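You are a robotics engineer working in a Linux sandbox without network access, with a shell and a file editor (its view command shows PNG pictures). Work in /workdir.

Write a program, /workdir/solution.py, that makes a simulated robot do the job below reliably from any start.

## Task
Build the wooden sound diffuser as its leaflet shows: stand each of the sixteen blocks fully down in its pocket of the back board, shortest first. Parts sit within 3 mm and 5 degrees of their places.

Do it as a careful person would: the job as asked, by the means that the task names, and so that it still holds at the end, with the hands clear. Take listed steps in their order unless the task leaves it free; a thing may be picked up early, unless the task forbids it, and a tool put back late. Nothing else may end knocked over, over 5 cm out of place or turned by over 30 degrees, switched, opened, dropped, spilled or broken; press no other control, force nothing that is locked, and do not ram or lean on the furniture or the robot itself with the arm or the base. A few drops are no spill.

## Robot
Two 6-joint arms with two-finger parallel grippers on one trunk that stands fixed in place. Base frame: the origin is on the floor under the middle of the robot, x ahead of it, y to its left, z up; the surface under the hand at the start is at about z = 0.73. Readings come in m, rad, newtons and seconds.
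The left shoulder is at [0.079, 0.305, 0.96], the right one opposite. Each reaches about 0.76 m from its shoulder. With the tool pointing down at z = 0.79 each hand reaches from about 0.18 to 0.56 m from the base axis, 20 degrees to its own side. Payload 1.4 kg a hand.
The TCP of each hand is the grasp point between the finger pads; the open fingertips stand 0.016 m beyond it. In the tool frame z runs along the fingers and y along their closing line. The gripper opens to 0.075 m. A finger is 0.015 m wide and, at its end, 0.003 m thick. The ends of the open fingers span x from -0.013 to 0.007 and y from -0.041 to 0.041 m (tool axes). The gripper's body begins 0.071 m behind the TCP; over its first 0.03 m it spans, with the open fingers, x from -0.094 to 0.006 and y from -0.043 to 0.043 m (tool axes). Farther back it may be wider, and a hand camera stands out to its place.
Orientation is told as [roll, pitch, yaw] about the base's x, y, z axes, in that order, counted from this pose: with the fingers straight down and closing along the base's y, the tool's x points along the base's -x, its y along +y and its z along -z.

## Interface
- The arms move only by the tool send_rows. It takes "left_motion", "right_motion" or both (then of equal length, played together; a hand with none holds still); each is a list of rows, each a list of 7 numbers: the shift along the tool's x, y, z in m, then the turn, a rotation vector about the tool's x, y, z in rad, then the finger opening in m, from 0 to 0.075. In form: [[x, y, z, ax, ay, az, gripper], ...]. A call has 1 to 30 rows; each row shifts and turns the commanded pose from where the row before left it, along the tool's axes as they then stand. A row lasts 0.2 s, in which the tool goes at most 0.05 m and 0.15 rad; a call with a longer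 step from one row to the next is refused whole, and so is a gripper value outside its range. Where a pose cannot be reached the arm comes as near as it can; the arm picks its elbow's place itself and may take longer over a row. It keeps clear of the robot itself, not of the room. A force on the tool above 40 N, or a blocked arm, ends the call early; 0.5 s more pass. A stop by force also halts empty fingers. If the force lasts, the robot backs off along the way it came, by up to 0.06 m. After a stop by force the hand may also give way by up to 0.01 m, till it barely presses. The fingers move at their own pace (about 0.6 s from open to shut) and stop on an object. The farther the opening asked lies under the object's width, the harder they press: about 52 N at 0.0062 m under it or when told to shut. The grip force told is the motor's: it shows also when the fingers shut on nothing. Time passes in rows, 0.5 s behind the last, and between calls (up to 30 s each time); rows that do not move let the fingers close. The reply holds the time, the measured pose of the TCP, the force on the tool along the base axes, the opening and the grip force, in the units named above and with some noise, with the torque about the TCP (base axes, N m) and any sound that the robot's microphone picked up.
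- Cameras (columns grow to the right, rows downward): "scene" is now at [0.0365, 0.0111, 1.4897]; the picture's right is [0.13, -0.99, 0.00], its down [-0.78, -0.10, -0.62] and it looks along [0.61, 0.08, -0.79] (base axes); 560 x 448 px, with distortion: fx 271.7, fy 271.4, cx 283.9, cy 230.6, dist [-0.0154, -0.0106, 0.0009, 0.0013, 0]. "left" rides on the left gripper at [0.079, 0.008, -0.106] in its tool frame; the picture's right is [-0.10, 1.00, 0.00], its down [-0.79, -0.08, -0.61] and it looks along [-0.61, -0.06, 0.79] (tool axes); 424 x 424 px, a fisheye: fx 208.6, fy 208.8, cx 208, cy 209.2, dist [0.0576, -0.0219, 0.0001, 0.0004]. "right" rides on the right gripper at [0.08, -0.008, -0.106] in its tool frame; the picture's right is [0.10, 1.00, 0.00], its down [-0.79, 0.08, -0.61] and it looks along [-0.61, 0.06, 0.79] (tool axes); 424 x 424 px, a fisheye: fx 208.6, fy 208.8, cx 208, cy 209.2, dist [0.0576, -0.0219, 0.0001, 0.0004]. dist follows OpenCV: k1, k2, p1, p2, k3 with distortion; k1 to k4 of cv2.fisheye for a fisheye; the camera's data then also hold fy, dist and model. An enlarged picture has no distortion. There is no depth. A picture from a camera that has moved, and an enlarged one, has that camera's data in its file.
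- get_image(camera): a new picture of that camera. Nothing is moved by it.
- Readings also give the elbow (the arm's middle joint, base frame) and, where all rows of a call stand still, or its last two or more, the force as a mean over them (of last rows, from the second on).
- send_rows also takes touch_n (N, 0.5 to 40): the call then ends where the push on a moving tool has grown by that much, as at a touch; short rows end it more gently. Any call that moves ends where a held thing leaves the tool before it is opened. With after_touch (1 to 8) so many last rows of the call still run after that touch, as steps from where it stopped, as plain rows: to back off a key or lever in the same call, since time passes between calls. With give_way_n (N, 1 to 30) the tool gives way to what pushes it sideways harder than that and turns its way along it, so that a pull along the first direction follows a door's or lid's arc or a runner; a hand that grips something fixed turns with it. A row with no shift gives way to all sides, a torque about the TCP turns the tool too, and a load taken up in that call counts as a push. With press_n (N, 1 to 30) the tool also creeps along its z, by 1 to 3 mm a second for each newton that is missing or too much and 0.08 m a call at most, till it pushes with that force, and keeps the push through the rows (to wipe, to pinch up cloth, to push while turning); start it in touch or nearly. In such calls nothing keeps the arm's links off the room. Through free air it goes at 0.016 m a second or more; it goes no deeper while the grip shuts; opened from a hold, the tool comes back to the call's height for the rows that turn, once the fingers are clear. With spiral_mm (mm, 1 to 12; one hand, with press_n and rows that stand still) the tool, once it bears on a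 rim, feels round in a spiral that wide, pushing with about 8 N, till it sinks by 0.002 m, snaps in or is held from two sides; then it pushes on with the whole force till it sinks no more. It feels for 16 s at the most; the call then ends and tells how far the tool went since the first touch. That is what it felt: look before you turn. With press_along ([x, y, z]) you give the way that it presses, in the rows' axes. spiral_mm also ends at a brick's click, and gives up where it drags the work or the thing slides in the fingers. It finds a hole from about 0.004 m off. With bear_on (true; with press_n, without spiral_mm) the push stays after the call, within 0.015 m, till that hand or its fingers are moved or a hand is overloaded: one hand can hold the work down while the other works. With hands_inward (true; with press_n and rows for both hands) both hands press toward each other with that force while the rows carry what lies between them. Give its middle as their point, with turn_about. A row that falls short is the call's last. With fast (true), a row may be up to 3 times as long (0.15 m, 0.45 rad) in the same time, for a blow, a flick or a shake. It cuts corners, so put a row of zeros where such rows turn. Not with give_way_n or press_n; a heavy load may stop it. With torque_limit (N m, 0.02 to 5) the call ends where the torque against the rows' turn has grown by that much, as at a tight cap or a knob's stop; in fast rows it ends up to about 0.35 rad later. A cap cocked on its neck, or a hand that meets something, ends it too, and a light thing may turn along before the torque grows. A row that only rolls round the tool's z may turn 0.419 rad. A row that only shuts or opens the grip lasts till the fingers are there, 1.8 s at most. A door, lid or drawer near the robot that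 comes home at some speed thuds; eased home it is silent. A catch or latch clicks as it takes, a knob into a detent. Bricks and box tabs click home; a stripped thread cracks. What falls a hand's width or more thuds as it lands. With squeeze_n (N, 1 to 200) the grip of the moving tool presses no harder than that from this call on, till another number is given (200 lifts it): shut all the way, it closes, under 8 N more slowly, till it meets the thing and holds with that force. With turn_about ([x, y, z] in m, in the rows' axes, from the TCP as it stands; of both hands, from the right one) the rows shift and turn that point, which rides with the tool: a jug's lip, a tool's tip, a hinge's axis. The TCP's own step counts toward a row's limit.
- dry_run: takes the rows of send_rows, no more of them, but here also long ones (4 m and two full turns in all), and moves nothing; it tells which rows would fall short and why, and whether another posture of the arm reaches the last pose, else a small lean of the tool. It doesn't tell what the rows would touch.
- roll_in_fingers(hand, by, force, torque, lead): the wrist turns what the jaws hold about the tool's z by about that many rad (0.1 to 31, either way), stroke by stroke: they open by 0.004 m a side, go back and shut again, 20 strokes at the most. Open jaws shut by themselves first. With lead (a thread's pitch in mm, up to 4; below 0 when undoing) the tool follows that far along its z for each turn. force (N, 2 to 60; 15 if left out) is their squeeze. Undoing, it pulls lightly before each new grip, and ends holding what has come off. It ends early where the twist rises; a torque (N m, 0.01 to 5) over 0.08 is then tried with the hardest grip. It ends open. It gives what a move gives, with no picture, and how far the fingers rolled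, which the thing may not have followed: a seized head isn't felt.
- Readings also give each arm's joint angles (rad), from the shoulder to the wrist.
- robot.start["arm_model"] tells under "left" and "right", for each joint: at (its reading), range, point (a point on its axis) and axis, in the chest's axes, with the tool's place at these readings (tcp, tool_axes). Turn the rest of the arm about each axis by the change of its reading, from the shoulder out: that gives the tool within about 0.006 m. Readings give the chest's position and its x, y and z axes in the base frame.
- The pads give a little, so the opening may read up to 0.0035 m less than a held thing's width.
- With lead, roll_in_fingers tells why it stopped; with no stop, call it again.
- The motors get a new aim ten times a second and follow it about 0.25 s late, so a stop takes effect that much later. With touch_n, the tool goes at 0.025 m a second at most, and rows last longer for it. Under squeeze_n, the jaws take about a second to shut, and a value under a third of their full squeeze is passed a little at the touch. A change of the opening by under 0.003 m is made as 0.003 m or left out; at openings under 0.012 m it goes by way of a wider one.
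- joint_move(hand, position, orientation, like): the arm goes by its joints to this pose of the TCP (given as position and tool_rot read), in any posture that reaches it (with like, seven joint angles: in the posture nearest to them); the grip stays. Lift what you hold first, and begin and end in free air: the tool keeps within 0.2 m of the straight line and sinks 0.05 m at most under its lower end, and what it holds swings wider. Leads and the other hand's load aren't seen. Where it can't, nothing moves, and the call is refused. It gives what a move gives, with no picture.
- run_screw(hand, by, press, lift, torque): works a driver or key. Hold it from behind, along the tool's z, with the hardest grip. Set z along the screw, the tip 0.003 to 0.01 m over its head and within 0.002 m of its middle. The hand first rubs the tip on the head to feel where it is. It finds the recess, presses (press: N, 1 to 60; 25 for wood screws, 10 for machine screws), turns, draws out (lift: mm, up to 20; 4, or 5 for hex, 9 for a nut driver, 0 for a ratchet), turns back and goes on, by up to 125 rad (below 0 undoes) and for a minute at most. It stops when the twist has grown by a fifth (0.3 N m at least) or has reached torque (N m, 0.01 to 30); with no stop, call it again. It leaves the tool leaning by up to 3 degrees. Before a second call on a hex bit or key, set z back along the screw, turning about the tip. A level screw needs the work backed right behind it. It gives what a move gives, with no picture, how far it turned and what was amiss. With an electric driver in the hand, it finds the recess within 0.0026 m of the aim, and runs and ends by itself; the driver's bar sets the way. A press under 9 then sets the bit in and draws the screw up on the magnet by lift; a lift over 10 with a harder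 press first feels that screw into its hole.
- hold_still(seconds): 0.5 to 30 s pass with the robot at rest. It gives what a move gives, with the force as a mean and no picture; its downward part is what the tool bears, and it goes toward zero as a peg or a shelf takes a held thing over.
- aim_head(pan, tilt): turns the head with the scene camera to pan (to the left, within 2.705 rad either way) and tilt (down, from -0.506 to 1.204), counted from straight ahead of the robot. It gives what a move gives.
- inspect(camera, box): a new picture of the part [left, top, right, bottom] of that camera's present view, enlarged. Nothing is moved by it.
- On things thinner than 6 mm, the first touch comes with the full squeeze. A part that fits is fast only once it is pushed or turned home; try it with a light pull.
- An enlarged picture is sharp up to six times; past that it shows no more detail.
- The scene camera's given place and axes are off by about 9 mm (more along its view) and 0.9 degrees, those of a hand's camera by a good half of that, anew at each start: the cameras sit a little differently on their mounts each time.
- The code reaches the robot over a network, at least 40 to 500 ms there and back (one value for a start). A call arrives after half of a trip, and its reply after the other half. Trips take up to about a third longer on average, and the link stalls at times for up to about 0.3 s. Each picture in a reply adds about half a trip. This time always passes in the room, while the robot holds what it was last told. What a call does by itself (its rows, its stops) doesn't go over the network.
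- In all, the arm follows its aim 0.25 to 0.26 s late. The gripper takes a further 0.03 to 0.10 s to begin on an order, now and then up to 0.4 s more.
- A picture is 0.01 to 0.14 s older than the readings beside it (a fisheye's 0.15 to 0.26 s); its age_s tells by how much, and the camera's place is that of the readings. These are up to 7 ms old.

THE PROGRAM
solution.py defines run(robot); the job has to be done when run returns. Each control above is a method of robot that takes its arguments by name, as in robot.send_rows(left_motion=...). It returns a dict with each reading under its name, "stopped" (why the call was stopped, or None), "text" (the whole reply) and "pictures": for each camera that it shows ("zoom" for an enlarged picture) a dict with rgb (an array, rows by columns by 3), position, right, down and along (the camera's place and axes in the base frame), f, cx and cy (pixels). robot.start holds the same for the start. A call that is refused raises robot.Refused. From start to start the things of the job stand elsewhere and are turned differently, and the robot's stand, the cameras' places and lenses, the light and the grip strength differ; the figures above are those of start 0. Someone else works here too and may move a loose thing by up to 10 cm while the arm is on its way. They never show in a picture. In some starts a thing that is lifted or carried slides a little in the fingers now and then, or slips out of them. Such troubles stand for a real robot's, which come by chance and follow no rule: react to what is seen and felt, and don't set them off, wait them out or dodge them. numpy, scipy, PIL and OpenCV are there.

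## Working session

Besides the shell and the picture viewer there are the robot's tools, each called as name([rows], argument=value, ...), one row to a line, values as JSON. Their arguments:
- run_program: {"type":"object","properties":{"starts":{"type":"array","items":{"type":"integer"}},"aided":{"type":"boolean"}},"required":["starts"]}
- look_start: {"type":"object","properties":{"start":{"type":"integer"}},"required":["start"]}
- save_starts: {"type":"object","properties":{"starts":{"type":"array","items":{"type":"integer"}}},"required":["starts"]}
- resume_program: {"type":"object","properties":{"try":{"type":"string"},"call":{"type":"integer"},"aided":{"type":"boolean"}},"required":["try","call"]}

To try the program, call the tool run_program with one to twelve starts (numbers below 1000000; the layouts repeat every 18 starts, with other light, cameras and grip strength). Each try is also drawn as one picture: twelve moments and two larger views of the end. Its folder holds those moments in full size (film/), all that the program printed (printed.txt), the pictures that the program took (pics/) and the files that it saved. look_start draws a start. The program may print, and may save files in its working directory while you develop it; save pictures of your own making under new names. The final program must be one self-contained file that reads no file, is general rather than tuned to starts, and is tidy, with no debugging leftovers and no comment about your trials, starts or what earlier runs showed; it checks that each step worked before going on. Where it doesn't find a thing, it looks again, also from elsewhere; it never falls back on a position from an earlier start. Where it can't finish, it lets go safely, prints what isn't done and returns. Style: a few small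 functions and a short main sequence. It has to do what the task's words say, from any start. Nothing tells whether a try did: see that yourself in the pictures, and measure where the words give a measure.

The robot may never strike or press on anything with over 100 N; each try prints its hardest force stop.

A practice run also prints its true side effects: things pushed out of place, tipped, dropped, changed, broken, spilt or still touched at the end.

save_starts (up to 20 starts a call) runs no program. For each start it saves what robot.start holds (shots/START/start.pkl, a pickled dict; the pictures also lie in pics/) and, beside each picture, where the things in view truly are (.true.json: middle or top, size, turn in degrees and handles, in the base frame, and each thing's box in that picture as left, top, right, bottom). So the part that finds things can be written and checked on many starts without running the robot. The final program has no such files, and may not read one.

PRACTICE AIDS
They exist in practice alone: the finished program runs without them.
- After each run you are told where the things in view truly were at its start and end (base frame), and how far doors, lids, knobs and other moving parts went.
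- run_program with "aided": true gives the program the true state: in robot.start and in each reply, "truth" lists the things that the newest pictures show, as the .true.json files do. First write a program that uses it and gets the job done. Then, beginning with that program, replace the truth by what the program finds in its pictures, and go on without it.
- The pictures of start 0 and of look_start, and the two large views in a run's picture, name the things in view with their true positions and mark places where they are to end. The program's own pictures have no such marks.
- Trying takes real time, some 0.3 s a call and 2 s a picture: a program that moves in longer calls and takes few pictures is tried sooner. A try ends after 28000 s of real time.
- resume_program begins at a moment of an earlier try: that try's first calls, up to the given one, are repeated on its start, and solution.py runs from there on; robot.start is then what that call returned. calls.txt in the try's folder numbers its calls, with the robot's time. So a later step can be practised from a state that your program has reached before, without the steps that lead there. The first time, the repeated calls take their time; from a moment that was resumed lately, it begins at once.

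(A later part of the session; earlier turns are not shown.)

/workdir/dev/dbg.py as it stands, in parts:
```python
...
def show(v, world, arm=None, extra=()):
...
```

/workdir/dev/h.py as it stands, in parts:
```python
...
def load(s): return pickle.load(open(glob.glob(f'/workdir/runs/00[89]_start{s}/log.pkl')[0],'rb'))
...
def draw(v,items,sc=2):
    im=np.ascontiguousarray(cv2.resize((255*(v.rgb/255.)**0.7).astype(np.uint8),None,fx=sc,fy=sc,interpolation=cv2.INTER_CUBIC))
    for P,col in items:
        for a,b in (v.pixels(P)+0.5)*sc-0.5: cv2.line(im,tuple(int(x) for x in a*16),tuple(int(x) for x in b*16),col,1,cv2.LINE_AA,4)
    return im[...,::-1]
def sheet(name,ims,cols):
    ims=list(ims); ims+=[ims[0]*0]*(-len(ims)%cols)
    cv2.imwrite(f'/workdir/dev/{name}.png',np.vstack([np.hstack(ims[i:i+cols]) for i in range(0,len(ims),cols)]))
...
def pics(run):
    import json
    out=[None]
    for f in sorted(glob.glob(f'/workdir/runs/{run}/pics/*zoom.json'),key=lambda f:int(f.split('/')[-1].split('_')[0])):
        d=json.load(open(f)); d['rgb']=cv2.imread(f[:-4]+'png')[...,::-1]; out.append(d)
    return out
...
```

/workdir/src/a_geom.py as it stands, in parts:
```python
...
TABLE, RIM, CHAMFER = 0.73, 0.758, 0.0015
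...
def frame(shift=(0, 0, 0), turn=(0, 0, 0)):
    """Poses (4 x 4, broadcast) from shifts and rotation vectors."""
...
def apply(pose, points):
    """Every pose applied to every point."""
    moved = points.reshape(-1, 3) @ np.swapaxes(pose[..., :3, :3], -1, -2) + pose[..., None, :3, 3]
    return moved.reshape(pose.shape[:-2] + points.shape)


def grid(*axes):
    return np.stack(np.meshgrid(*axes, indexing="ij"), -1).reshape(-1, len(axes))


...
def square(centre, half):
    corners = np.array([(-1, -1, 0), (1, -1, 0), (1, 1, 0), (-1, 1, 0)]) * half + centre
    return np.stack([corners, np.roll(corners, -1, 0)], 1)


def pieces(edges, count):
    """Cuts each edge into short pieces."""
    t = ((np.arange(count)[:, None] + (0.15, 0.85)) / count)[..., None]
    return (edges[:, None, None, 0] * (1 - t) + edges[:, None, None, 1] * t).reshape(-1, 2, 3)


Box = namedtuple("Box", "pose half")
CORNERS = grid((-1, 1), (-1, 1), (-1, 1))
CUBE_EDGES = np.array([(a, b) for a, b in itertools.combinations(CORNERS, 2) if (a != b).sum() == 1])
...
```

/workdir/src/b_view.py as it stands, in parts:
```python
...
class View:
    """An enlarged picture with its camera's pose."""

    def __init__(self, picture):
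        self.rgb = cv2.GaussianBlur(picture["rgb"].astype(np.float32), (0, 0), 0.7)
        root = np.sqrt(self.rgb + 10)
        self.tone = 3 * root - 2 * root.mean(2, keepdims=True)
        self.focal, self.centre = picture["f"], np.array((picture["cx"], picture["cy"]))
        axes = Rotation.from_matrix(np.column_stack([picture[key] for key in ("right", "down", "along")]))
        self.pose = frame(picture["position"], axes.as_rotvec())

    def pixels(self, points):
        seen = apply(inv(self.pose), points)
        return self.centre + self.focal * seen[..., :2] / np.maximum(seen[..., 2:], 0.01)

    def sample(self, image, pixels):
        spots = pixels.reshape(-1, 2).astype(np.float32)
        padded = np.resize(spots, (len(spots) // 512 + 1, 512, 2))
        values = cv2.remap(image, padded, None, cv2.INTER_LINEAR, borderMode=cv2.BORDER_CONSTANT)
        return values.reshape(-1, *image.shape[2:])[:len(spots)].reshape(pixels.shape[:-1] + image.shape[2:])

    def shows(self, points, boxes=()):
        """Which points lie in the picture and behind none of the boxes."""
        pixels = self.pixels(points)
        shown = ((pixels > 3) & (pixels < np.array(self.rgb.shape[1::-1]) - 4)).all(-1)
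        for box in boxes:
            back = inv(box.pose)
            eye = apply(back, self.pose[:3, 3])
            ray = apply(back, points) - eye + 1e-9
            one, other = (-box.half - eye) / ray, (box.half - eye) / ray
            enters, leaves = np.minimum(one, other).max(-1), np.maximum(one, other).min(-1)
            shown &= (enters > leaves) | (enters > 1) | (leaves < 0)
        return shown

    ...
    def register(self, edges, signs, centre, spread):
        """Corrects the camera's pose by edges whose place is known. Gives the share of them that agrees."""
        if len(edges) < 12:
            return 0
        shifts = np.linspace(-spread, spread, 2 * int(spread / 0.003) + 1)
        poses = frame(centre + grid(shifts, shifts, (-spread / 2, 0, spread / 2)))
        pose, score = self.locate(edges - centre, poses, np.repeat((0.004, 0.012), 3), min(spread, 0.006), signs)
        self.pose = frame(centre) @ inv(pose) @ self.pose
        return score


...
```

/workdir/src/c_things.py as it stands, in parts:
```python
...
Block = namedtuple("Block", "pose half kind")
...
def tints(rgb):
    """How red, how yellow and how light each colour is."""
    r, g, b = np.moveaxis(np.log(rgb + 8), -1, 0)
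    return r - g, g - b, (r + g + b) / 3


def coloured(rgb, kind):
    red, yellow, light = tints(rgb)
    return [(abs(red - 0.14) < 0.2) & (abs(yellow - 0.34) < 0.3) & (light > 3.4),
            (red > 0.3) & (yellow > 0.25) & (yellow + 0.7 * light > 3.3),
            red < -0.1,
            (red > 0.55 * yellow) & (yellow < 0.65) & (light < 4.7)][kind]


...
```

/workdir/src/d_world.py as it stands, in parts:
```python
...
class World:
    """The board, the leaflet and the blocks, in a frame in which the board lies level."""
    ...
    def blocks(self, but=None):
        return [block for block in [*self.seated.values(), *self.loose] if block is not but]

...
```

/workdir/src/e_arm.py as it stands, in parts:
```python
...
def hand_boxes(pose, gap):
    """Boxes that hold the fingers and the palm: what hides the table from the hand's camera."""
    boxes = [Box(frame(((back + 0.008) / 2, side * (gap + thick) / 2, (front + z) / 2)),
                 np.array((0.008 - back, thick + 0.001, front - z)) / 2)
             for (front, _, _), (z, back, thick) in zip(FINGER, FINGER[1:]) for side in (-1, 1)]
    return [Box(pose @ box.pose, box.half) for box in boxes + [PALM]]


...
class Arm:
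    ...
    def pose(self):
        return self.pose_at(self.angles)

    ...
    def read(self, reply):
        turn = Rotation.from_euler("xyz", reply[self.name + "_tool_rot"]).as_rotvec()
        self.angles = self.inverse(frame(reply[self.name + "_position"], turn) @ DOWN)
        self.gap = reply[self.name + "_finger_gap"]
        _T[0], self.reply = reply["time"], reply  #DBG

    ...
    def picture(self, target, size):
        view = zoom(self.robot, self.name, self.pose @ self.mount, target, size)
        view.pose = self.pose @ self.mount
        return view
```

```bash
cd /workdir/dev; cat > f3.py <<'EOF'
from h import *
D=np.load('cols2.npy'); REF=np.array((140,115,76.))
cols=[(140,200,220),(0,120,255),(160,160,0),(40,40,90)]
def sc(x,y,k,xr,yr):
    im=np.full((420,480,3),255,np.uint8)
    for g in np.arange(-2,7,.2):
        cv2.line(im,(int((g-xr[0])/(xr[1]-xr[0])*480),0),(int((g-xr[0])/(xr[1]-xr[0])*480),420),(225,225,225) if abs(g)>.01 else (0,0,0)); yy=420-int((g-yr[0])/(yr[1]-yr[0])*420); cv2.line(im,(0,yy),(480,yy),(225,225,225) if abs(g)>.01 and abs(g-4)>.01 else (0,0,0))
    for i in np.random.permutation(len(x)): cv2.circle(im,(int((x[i]-xr[0])/(xr[1]-xr[0])*480),420-int((y[i]-yr[0])/(yr[1]-yr[0])*420)),1,cols[int(k[i])],-1)
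    return im
ims=[]
for norm_ in (0,1):
  for top in (1,0):
    E=D[D[:,3]==top]; rgb=E[:,7:10]*((REF/E[:,4:7]) if norm_ else 1)
    r,y,l=tints(rgb); ims+=[sc(r,y,E[:,2],(-1.2,1.2),(-.6,1.4)),sc(y,l,E[:,2],(-.6,1.4),(2.2,5.8))]
    print(norm_,top,[[round(coloured(rgb[E[:,2]==k],j).mean(),2) for j in range(4)] for k in range(4)])
sheet('z',ims,4)
EOF
python f3.py
```

```text
0 1 [[np.float64(0.99), np.float64(0.0), np.float64(0.01), np.float64(0.0)], [np.float64(0.03), np.float64(0.97), np.float64(0.0), np.float64(0.16)], [np.float64(0.0), np.float64(0.0), np.float64(0.99), np.float64(0.0)], [np.float64(0.41), np.float64(0.0), np.float64(0.0), np.float64(0.98)]]
0 0 [[np.float64(0.71), np.float64(0.18), np.float64(0.0), np.float64(0.2)], [np.float64(0.02), np.float64(0.71), np.float64(0.0), np.float64(0.21)], [np.float64(0.24), np.float64(0.0), np.float64(0.66), np.float64(0.0)], [np.float64(0.16), np.float64(0.07), np.float64(0.0), np.float64(0.85)]]
1 1 [[np.float64(1.0), np.float64(0.0), np.float64(0.0), np.float64(0.0)], [np.float64(0.03), np.float64(0.98), np.float64(0.0), np.float64(0.27)], [np.float64(0.01), np.float64(0.0), np.float64(0.98), np.float64(0.0)], [np.float64(0.45), np.float64(0.0), np.float64(0.0), np.float64(1.0)]]
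1 0 [[np.float64(0.75), np.float64(0.06), np.float64(0.0), np.float64(0.21)], [np.float64(0.02), np.float64(0.62), np.float64(0.0), np.float64(0.27)], [np.float64(0.22), np.float64(0.0), np.float64(0.67), np.float64(0.01)], [np.float64(0.17), np.float64(0.02), np.float64(0.0), np.float64(0.9)]]
```

View /workdir/dev/z.png

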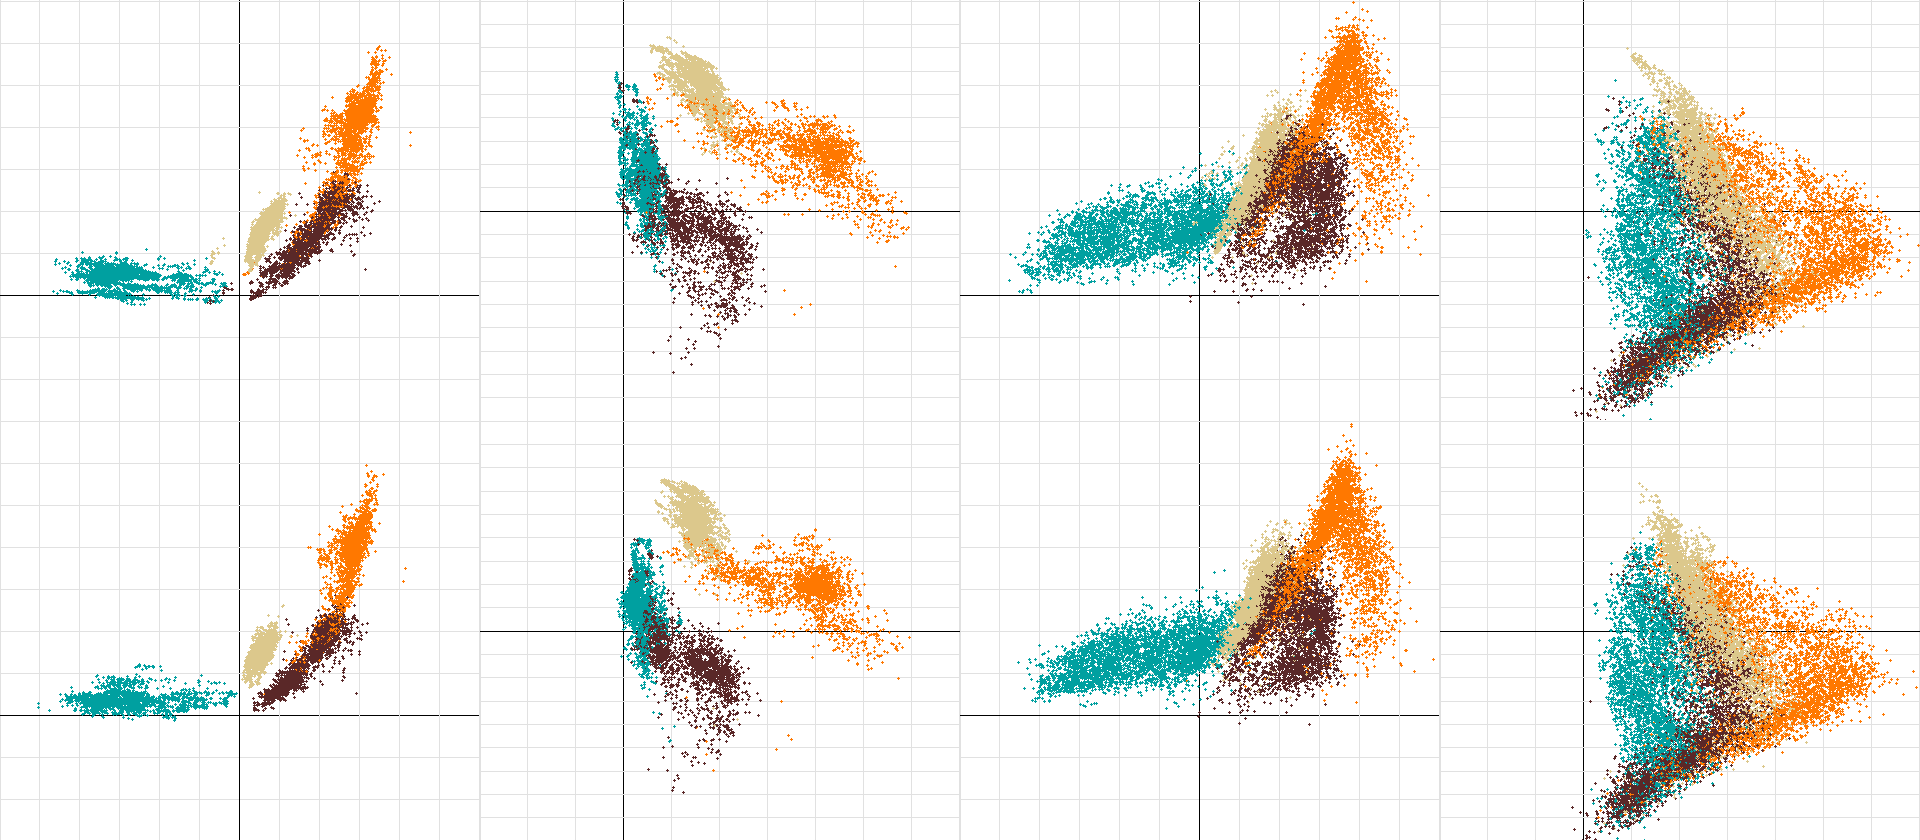

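```bash
cd /workdir/dev; cat > f4.py <<'EOF'
from h import *
def world_of(S):
    W=World(S['board'],Box(*S['leaflet'])); W.loose=[Block(*b) for b in S['loose']]; W.seated={p:Block(*b) for p,b in S['seated'].items()}; W.pattern=S['pattern']; return W
def view_of(P,r):
    v=View(P[r['n']]); v.pose=r['pose']; return v
if __name__=='__main__':
  for r in (5,6,8,12):
    P=pics(f'017_start{r}'); out=[]
    for S in pickle.load(open(f'/workdir/runs/017_start{r}/samples.pkl','rb')):
        W=world_of(S)
        for tag,raw in [('s',S['scene'][0])]+[x for t,z,h in S['strays'] if h for x in (('z',z),('LR'[int(t['centre'][1]<W.board[1,3])],h))]:
            v=view_of(P,raw); hide=hand_boxes(raw['tool'],raw['gap']) if 'tool' in raw else []
            pts=apply(W.board,pieces(square(0,.096),8).mean(1)); sh=v.shows(pts,W.blocks()+hide)
            if sh.sum()>=6: out.append((tag,np.array(tints(np.median(v.sample(v.rgb,v.pixels(pts[sh])),0)))))
    for tag in 'szLR': print(r,tag,*['%.2f/%.2f/%.1f'%tuple(x) for t,x in out if t==tag][:9])
EOF
python f4.py
```

```text
5 s 0.13/0.32/4.9 0.13/0.32/4.9 0.13/0.31/4.9 0.14/0.35/4.8 0.15/0.31/4.8 0.14/0.32/4.8 0.14/0.32/4.8 0.19/0.31/4.6 0.24/0.30/4.6
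5 z 0.12/0.33/5.0 0.16/0.36/4.7 0.16/0.38/4.8 0.14/0.33/4.8 0.24/0.25/4.6 0.19/0.29/4.6 0.15/0.40/4.2
5 L 0.17/0.36/4.8 0.25/0.29/4.7 0.22/0.22/4.8
5 R 0.12/0.20/5.2 0.12/0.23/5.1 0.17/0.29/5.0 0.18/0.31/4.8 0.17/0.29/4.9
6 s 0.17/0.40/5.1 0.19/0.42/5.0 0.21/0.38/4.9 0.22/0.38/4.9 0.21/0.39/4.9 0.23/0.37/4.9 0.22/0.39/4.9 0.20/0.41/4.9
6 z 0.18/0.41/5.0 0.20/0.43/5.0 0.18/0.42/5.0 0.18/0.41/5.0 0.22/0.41/4.9 0.22/0.45/4.9
6 L 0.19/0.40/4.9
6 R 0.08/0.25/5.2 0.10/0.31/5.2 0.11/0.34/5.2 0.14/0.35/5.0 0.16/0.36/5.0
8 s 0.21/0.46/4.9 0.21/0.46/4.8 0.21/0.46/4.8 0.22/0.48/4.8 0.22/0.48/4.8 0.22/0.47/4.8 0.23/0.47/4.8 0.22/0.47/4.8 0.23/0.49/4.8
8 z 0.21/0.47/4.8 0.21/0.49/4.9 0.22/0.45/4.8 0.23/0.50/4.7 0.24/0.50/4.8 0.22/0.48/4.7 0.25/0.50/4.5 0.25/0.51/4.6 0.22/0.46/4.8
8 L 0.22/0.45/4.8 0.24/0.45/4.7 0.28/0.45/4.6 0.27/0.47/4.5 0.25/0.46/4.6
8 R -0.07/0.26/4.9 -0.05/0.25/4.9 -0.10/0.17/5.0 -0.07/0.24/4.9 -0.09/0.17/5.0 -0.05/0.24/4.7 -0.10/0.14/5.1
12 s 0.26/0.48/4.7 0.28/0.50/4.6 0.26/0.49/4.6 0.28/0.51/4.5 0.25/0.48/4.4 0.25/0.49/4.4 0.27/0.50/4.4 0.26/0.48/4.4 0.25/0.46/4.4
12 z 0.24/0.46/4.7 0.25/0.48/4.7 0.26/0.48/4.4 0.25/0.49/4.4 0.27/0.53/4.4 0.28/0.49/4.3 0.27/0.51/4.3 0.26/0.47/4.4 0.25/0.49/4.4
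12 L 0.22/0.47/4.8 0.27/0.53/4.4 0.24/0.52/4.6 0.29/0.55/4.3 0.27/0.51/4.4 0.28/0.51/4.3 0.27/0.49/4.4 0.27/0.51/4.4
12 R 0.27/0.40/4.7 0.24/0.29/4.5
```

```bash
cd /workdir/dev; cat > f5.py <<'EOF'
from f4 import *
ims=[]
for r,i in ((5,6),(5,7),(6,0),(6,1),(6,7),(8,0),(8,2),(8,7),(12,0),(12,6)):
    P=pics(f'017_start{r}'); S=pickle.load(open(f'/workdir/runs/017_start{r}/samples.pkl','rb'))[i]
    t,z,h=S['strays'][-1] if (r,i)!=(8,7) else S['strays'][0]
    for raw in (z,h):
        im=cv2.resize(P[raw['n']]['rgb'][...,::-1],(350,300),interpolation=cv2.INTER_AREA); cv2.putText(im,f'{r}-{i}',(5,18),0,.6,(255,255,0),2); ims.append(im)
sheet('z',ims,4)
EOF
python f5.py
```

```text
(no output)
```

View /workdir/dev/z.png

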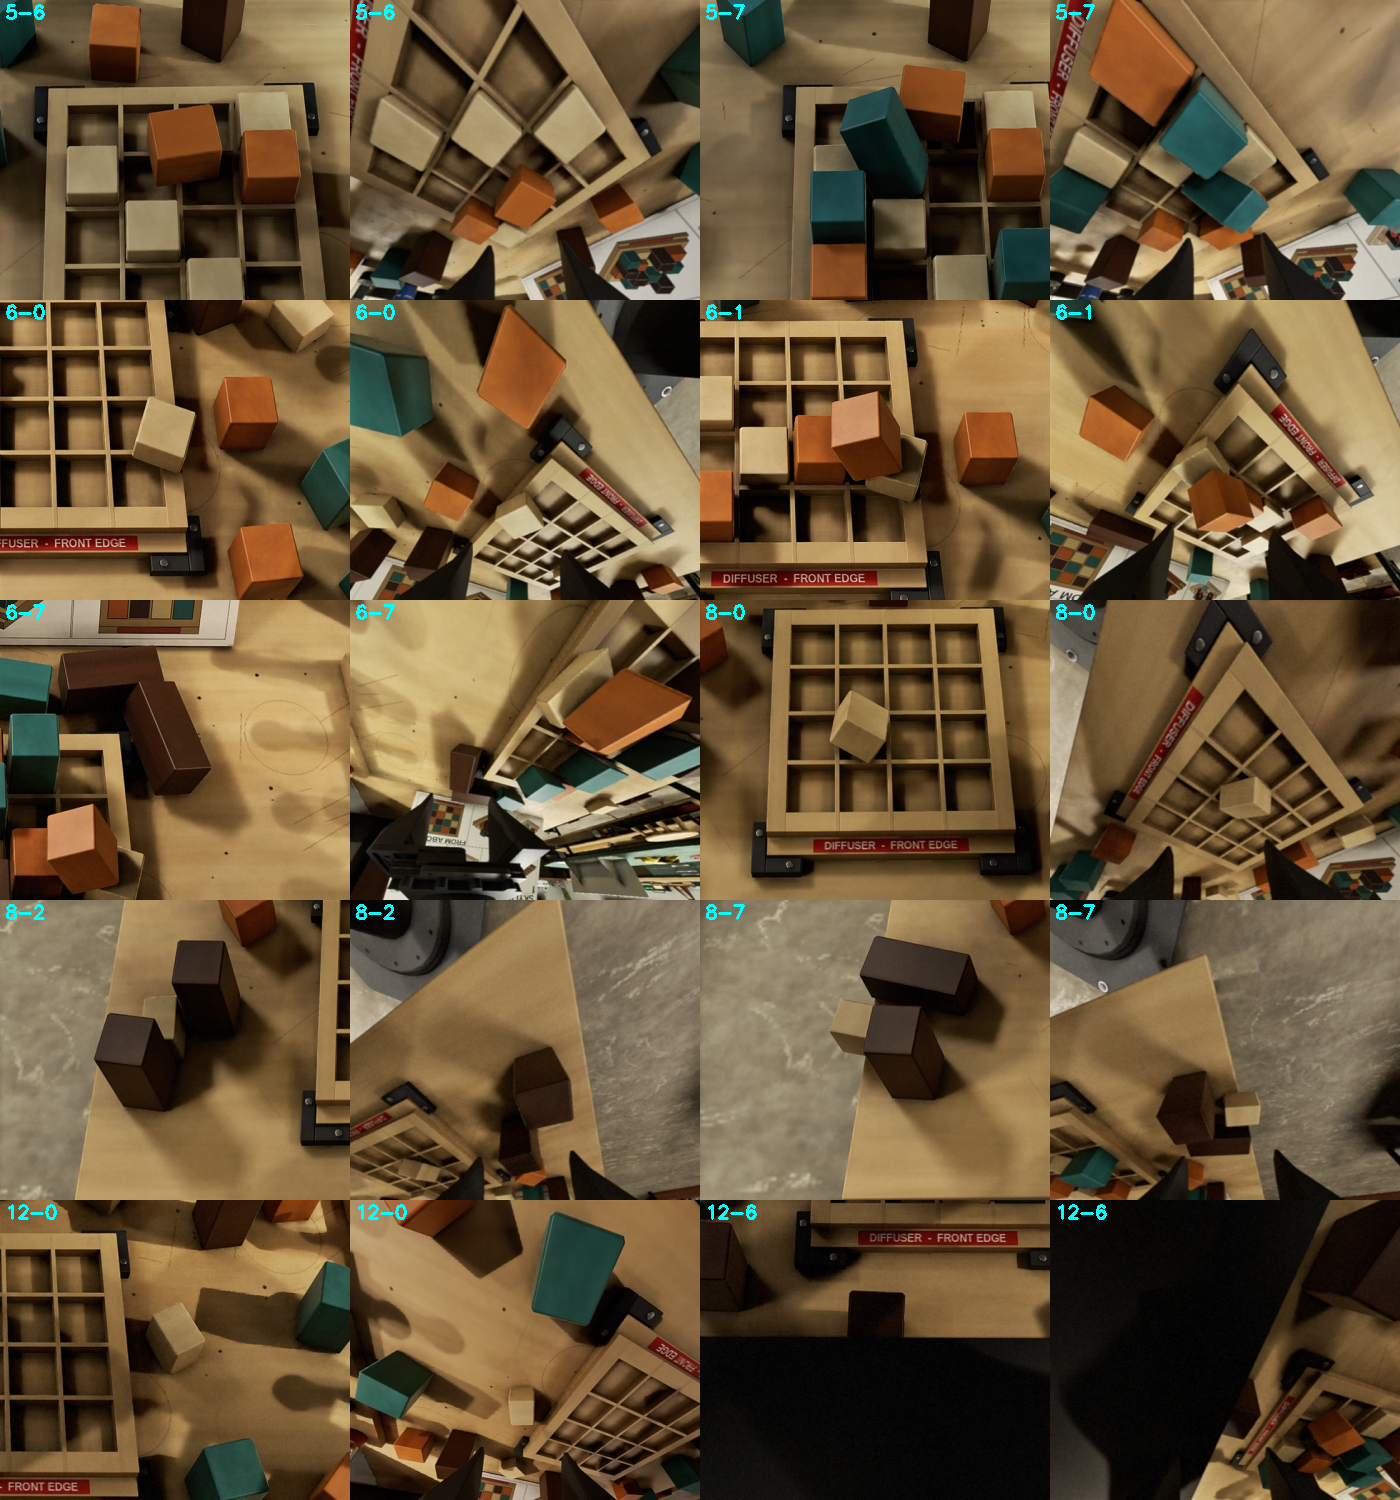

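```bash
cd /workdir; cp -r src dev/src_017
python - <<'EOF'
import re
p='/workdir/src/b_view.py'; s=open(p).read()
s=s.replace('''    """An enlarged picture with its camera's pose."""

    def __init__(self, picture):
        self.rgb = cv2.GaussianBlur(picture["rgb"].astype(np.float32), (0, 0), 0.7)
        root = np.sqrt(self.rgb + 10)
        self.tone = 3 * root - 2 * root.mean(2, keepdims=True)
''','''    """An enlarged picture with its camera's pose. The gains take the camera's cast out of its colours."""

    def __init__(self, picture, gains=1):
        rgb = cv2.GaussianBlur(picture["rgb"].astype(np.float32), (0, 0), 0.7)
        root = np.sqrt(rgb + 10)
        self.rgb, self.tone = rgb * np.float32(gains), 3 * root - 2 * root.mean(2, keepdims=True)
''')
s=s.replace('''    def shows(self, points, boxes=()):''','''    def colours(self, points):
        return self.sample(self.rgb, self.pixels(points))

    def blank(self, image, boxes):
        """Clears the image where these boxes show."""
        for box in boxes:
            corners = self.pixels(apply(box.pose, CORNERS * (box.half + 0.002)))
            cv2.fillConvexPoly(image, cv2.convexHull(corners.clip(-9999, 9999).astype(np.int32)), 0)
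        return image

    def shows(self, points, boxes=()):''')
s=s.replace('''        for box in boxes:
            corners = self.pixels(apply(box.pose, CORNERS * (box.half + 0.002)))
            cv2.fillConvexPoly(field, cv2.convexHull(corners.clip(-9999, 9999).astype(np.int32)), 0)
        field = cv2.GaussianBlur(field, (0, 0),''','''        field = cv2.GaussianBlur(self.blank(field, boxes), (0, 0),''')
s=s.replace('''        """Corrects the camera's pose by edges whose place is known. Gives the share of them that agrees."""
        if len(edges) < 12:
            return 0
''','''        """Corrects the camera's pose by edges whose place is known, if the picture bears them out."""
        if len(edges) < 12:
            return False
''').replace('''        self.pose = frame(centre) @ inv(pose) @ self.pose
        return score
''','''        self.score = score  #DBG
        if score > 0.4:
            self.pose = frame(centre) @ inv(pose) @ self.pose
        return score > 0.4
''')
open(p,'w').write(s)
for p in ('c_things','d_world'):
    p=f'/workdir/src/{p}.py'; s=open(p).read()
    s=re.sub(r'view\.sample\(view\.rgb, view\.pixels\(((?:[^()]|\((?:[^()]|\((?:[^()]|\([^()]*\))*\))*\))*)\)\)',r'view.colours(\1)',s); open(p,'w').write(s)
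EOF
grep -n "colours(" src/*.py; cd dev; cat > f6.py <<'EOF'
from f4 import *
ims=[]
for r,i in ((8,0),(6,0)):
    P=pics(f'017_start{r}'); S=pickle.load(open(f'/workdir/runs/017_start{r}/samples.pkl','rb'))[i]; W=world_of(S)
    t,z,h=S['strays'][-1]
    E=np.concatenate([apply(W.board@frame(c*(.104+.016-.027)+(0,0,TABLE-RIM+.006)),CUBE_EDGES*(.027,.027,.006)) for c in grid((-1,1),(-1,1),[0])])
    for raw in (z,h):
        v=view_of(P,raw); ims.append(cv2.resize(draw(v,[(E,(0,255,0))],2),(800,700)))
sheet('z',ims,2)
EOF
python f6.py
```

```text
src/b_view.py:26:    def colours(self, points):
src/c_things.py:55:    colour = coloured(view.colours(top[shown]), block.kind).sum() / max(shown.sum(), 1)
src/c_things.py:69:    right = coloured(view.colours(probes), kind)
src/c_things.py:107:    red = tints(view.colours(label))[0]
src/c_things.py:130:                          for tint in tints(view.colours(spots)))
src/d_world.py:23:    wood = view.colours(apply(board, pieces(square(0, 0.098), 8).mean(1)))
```

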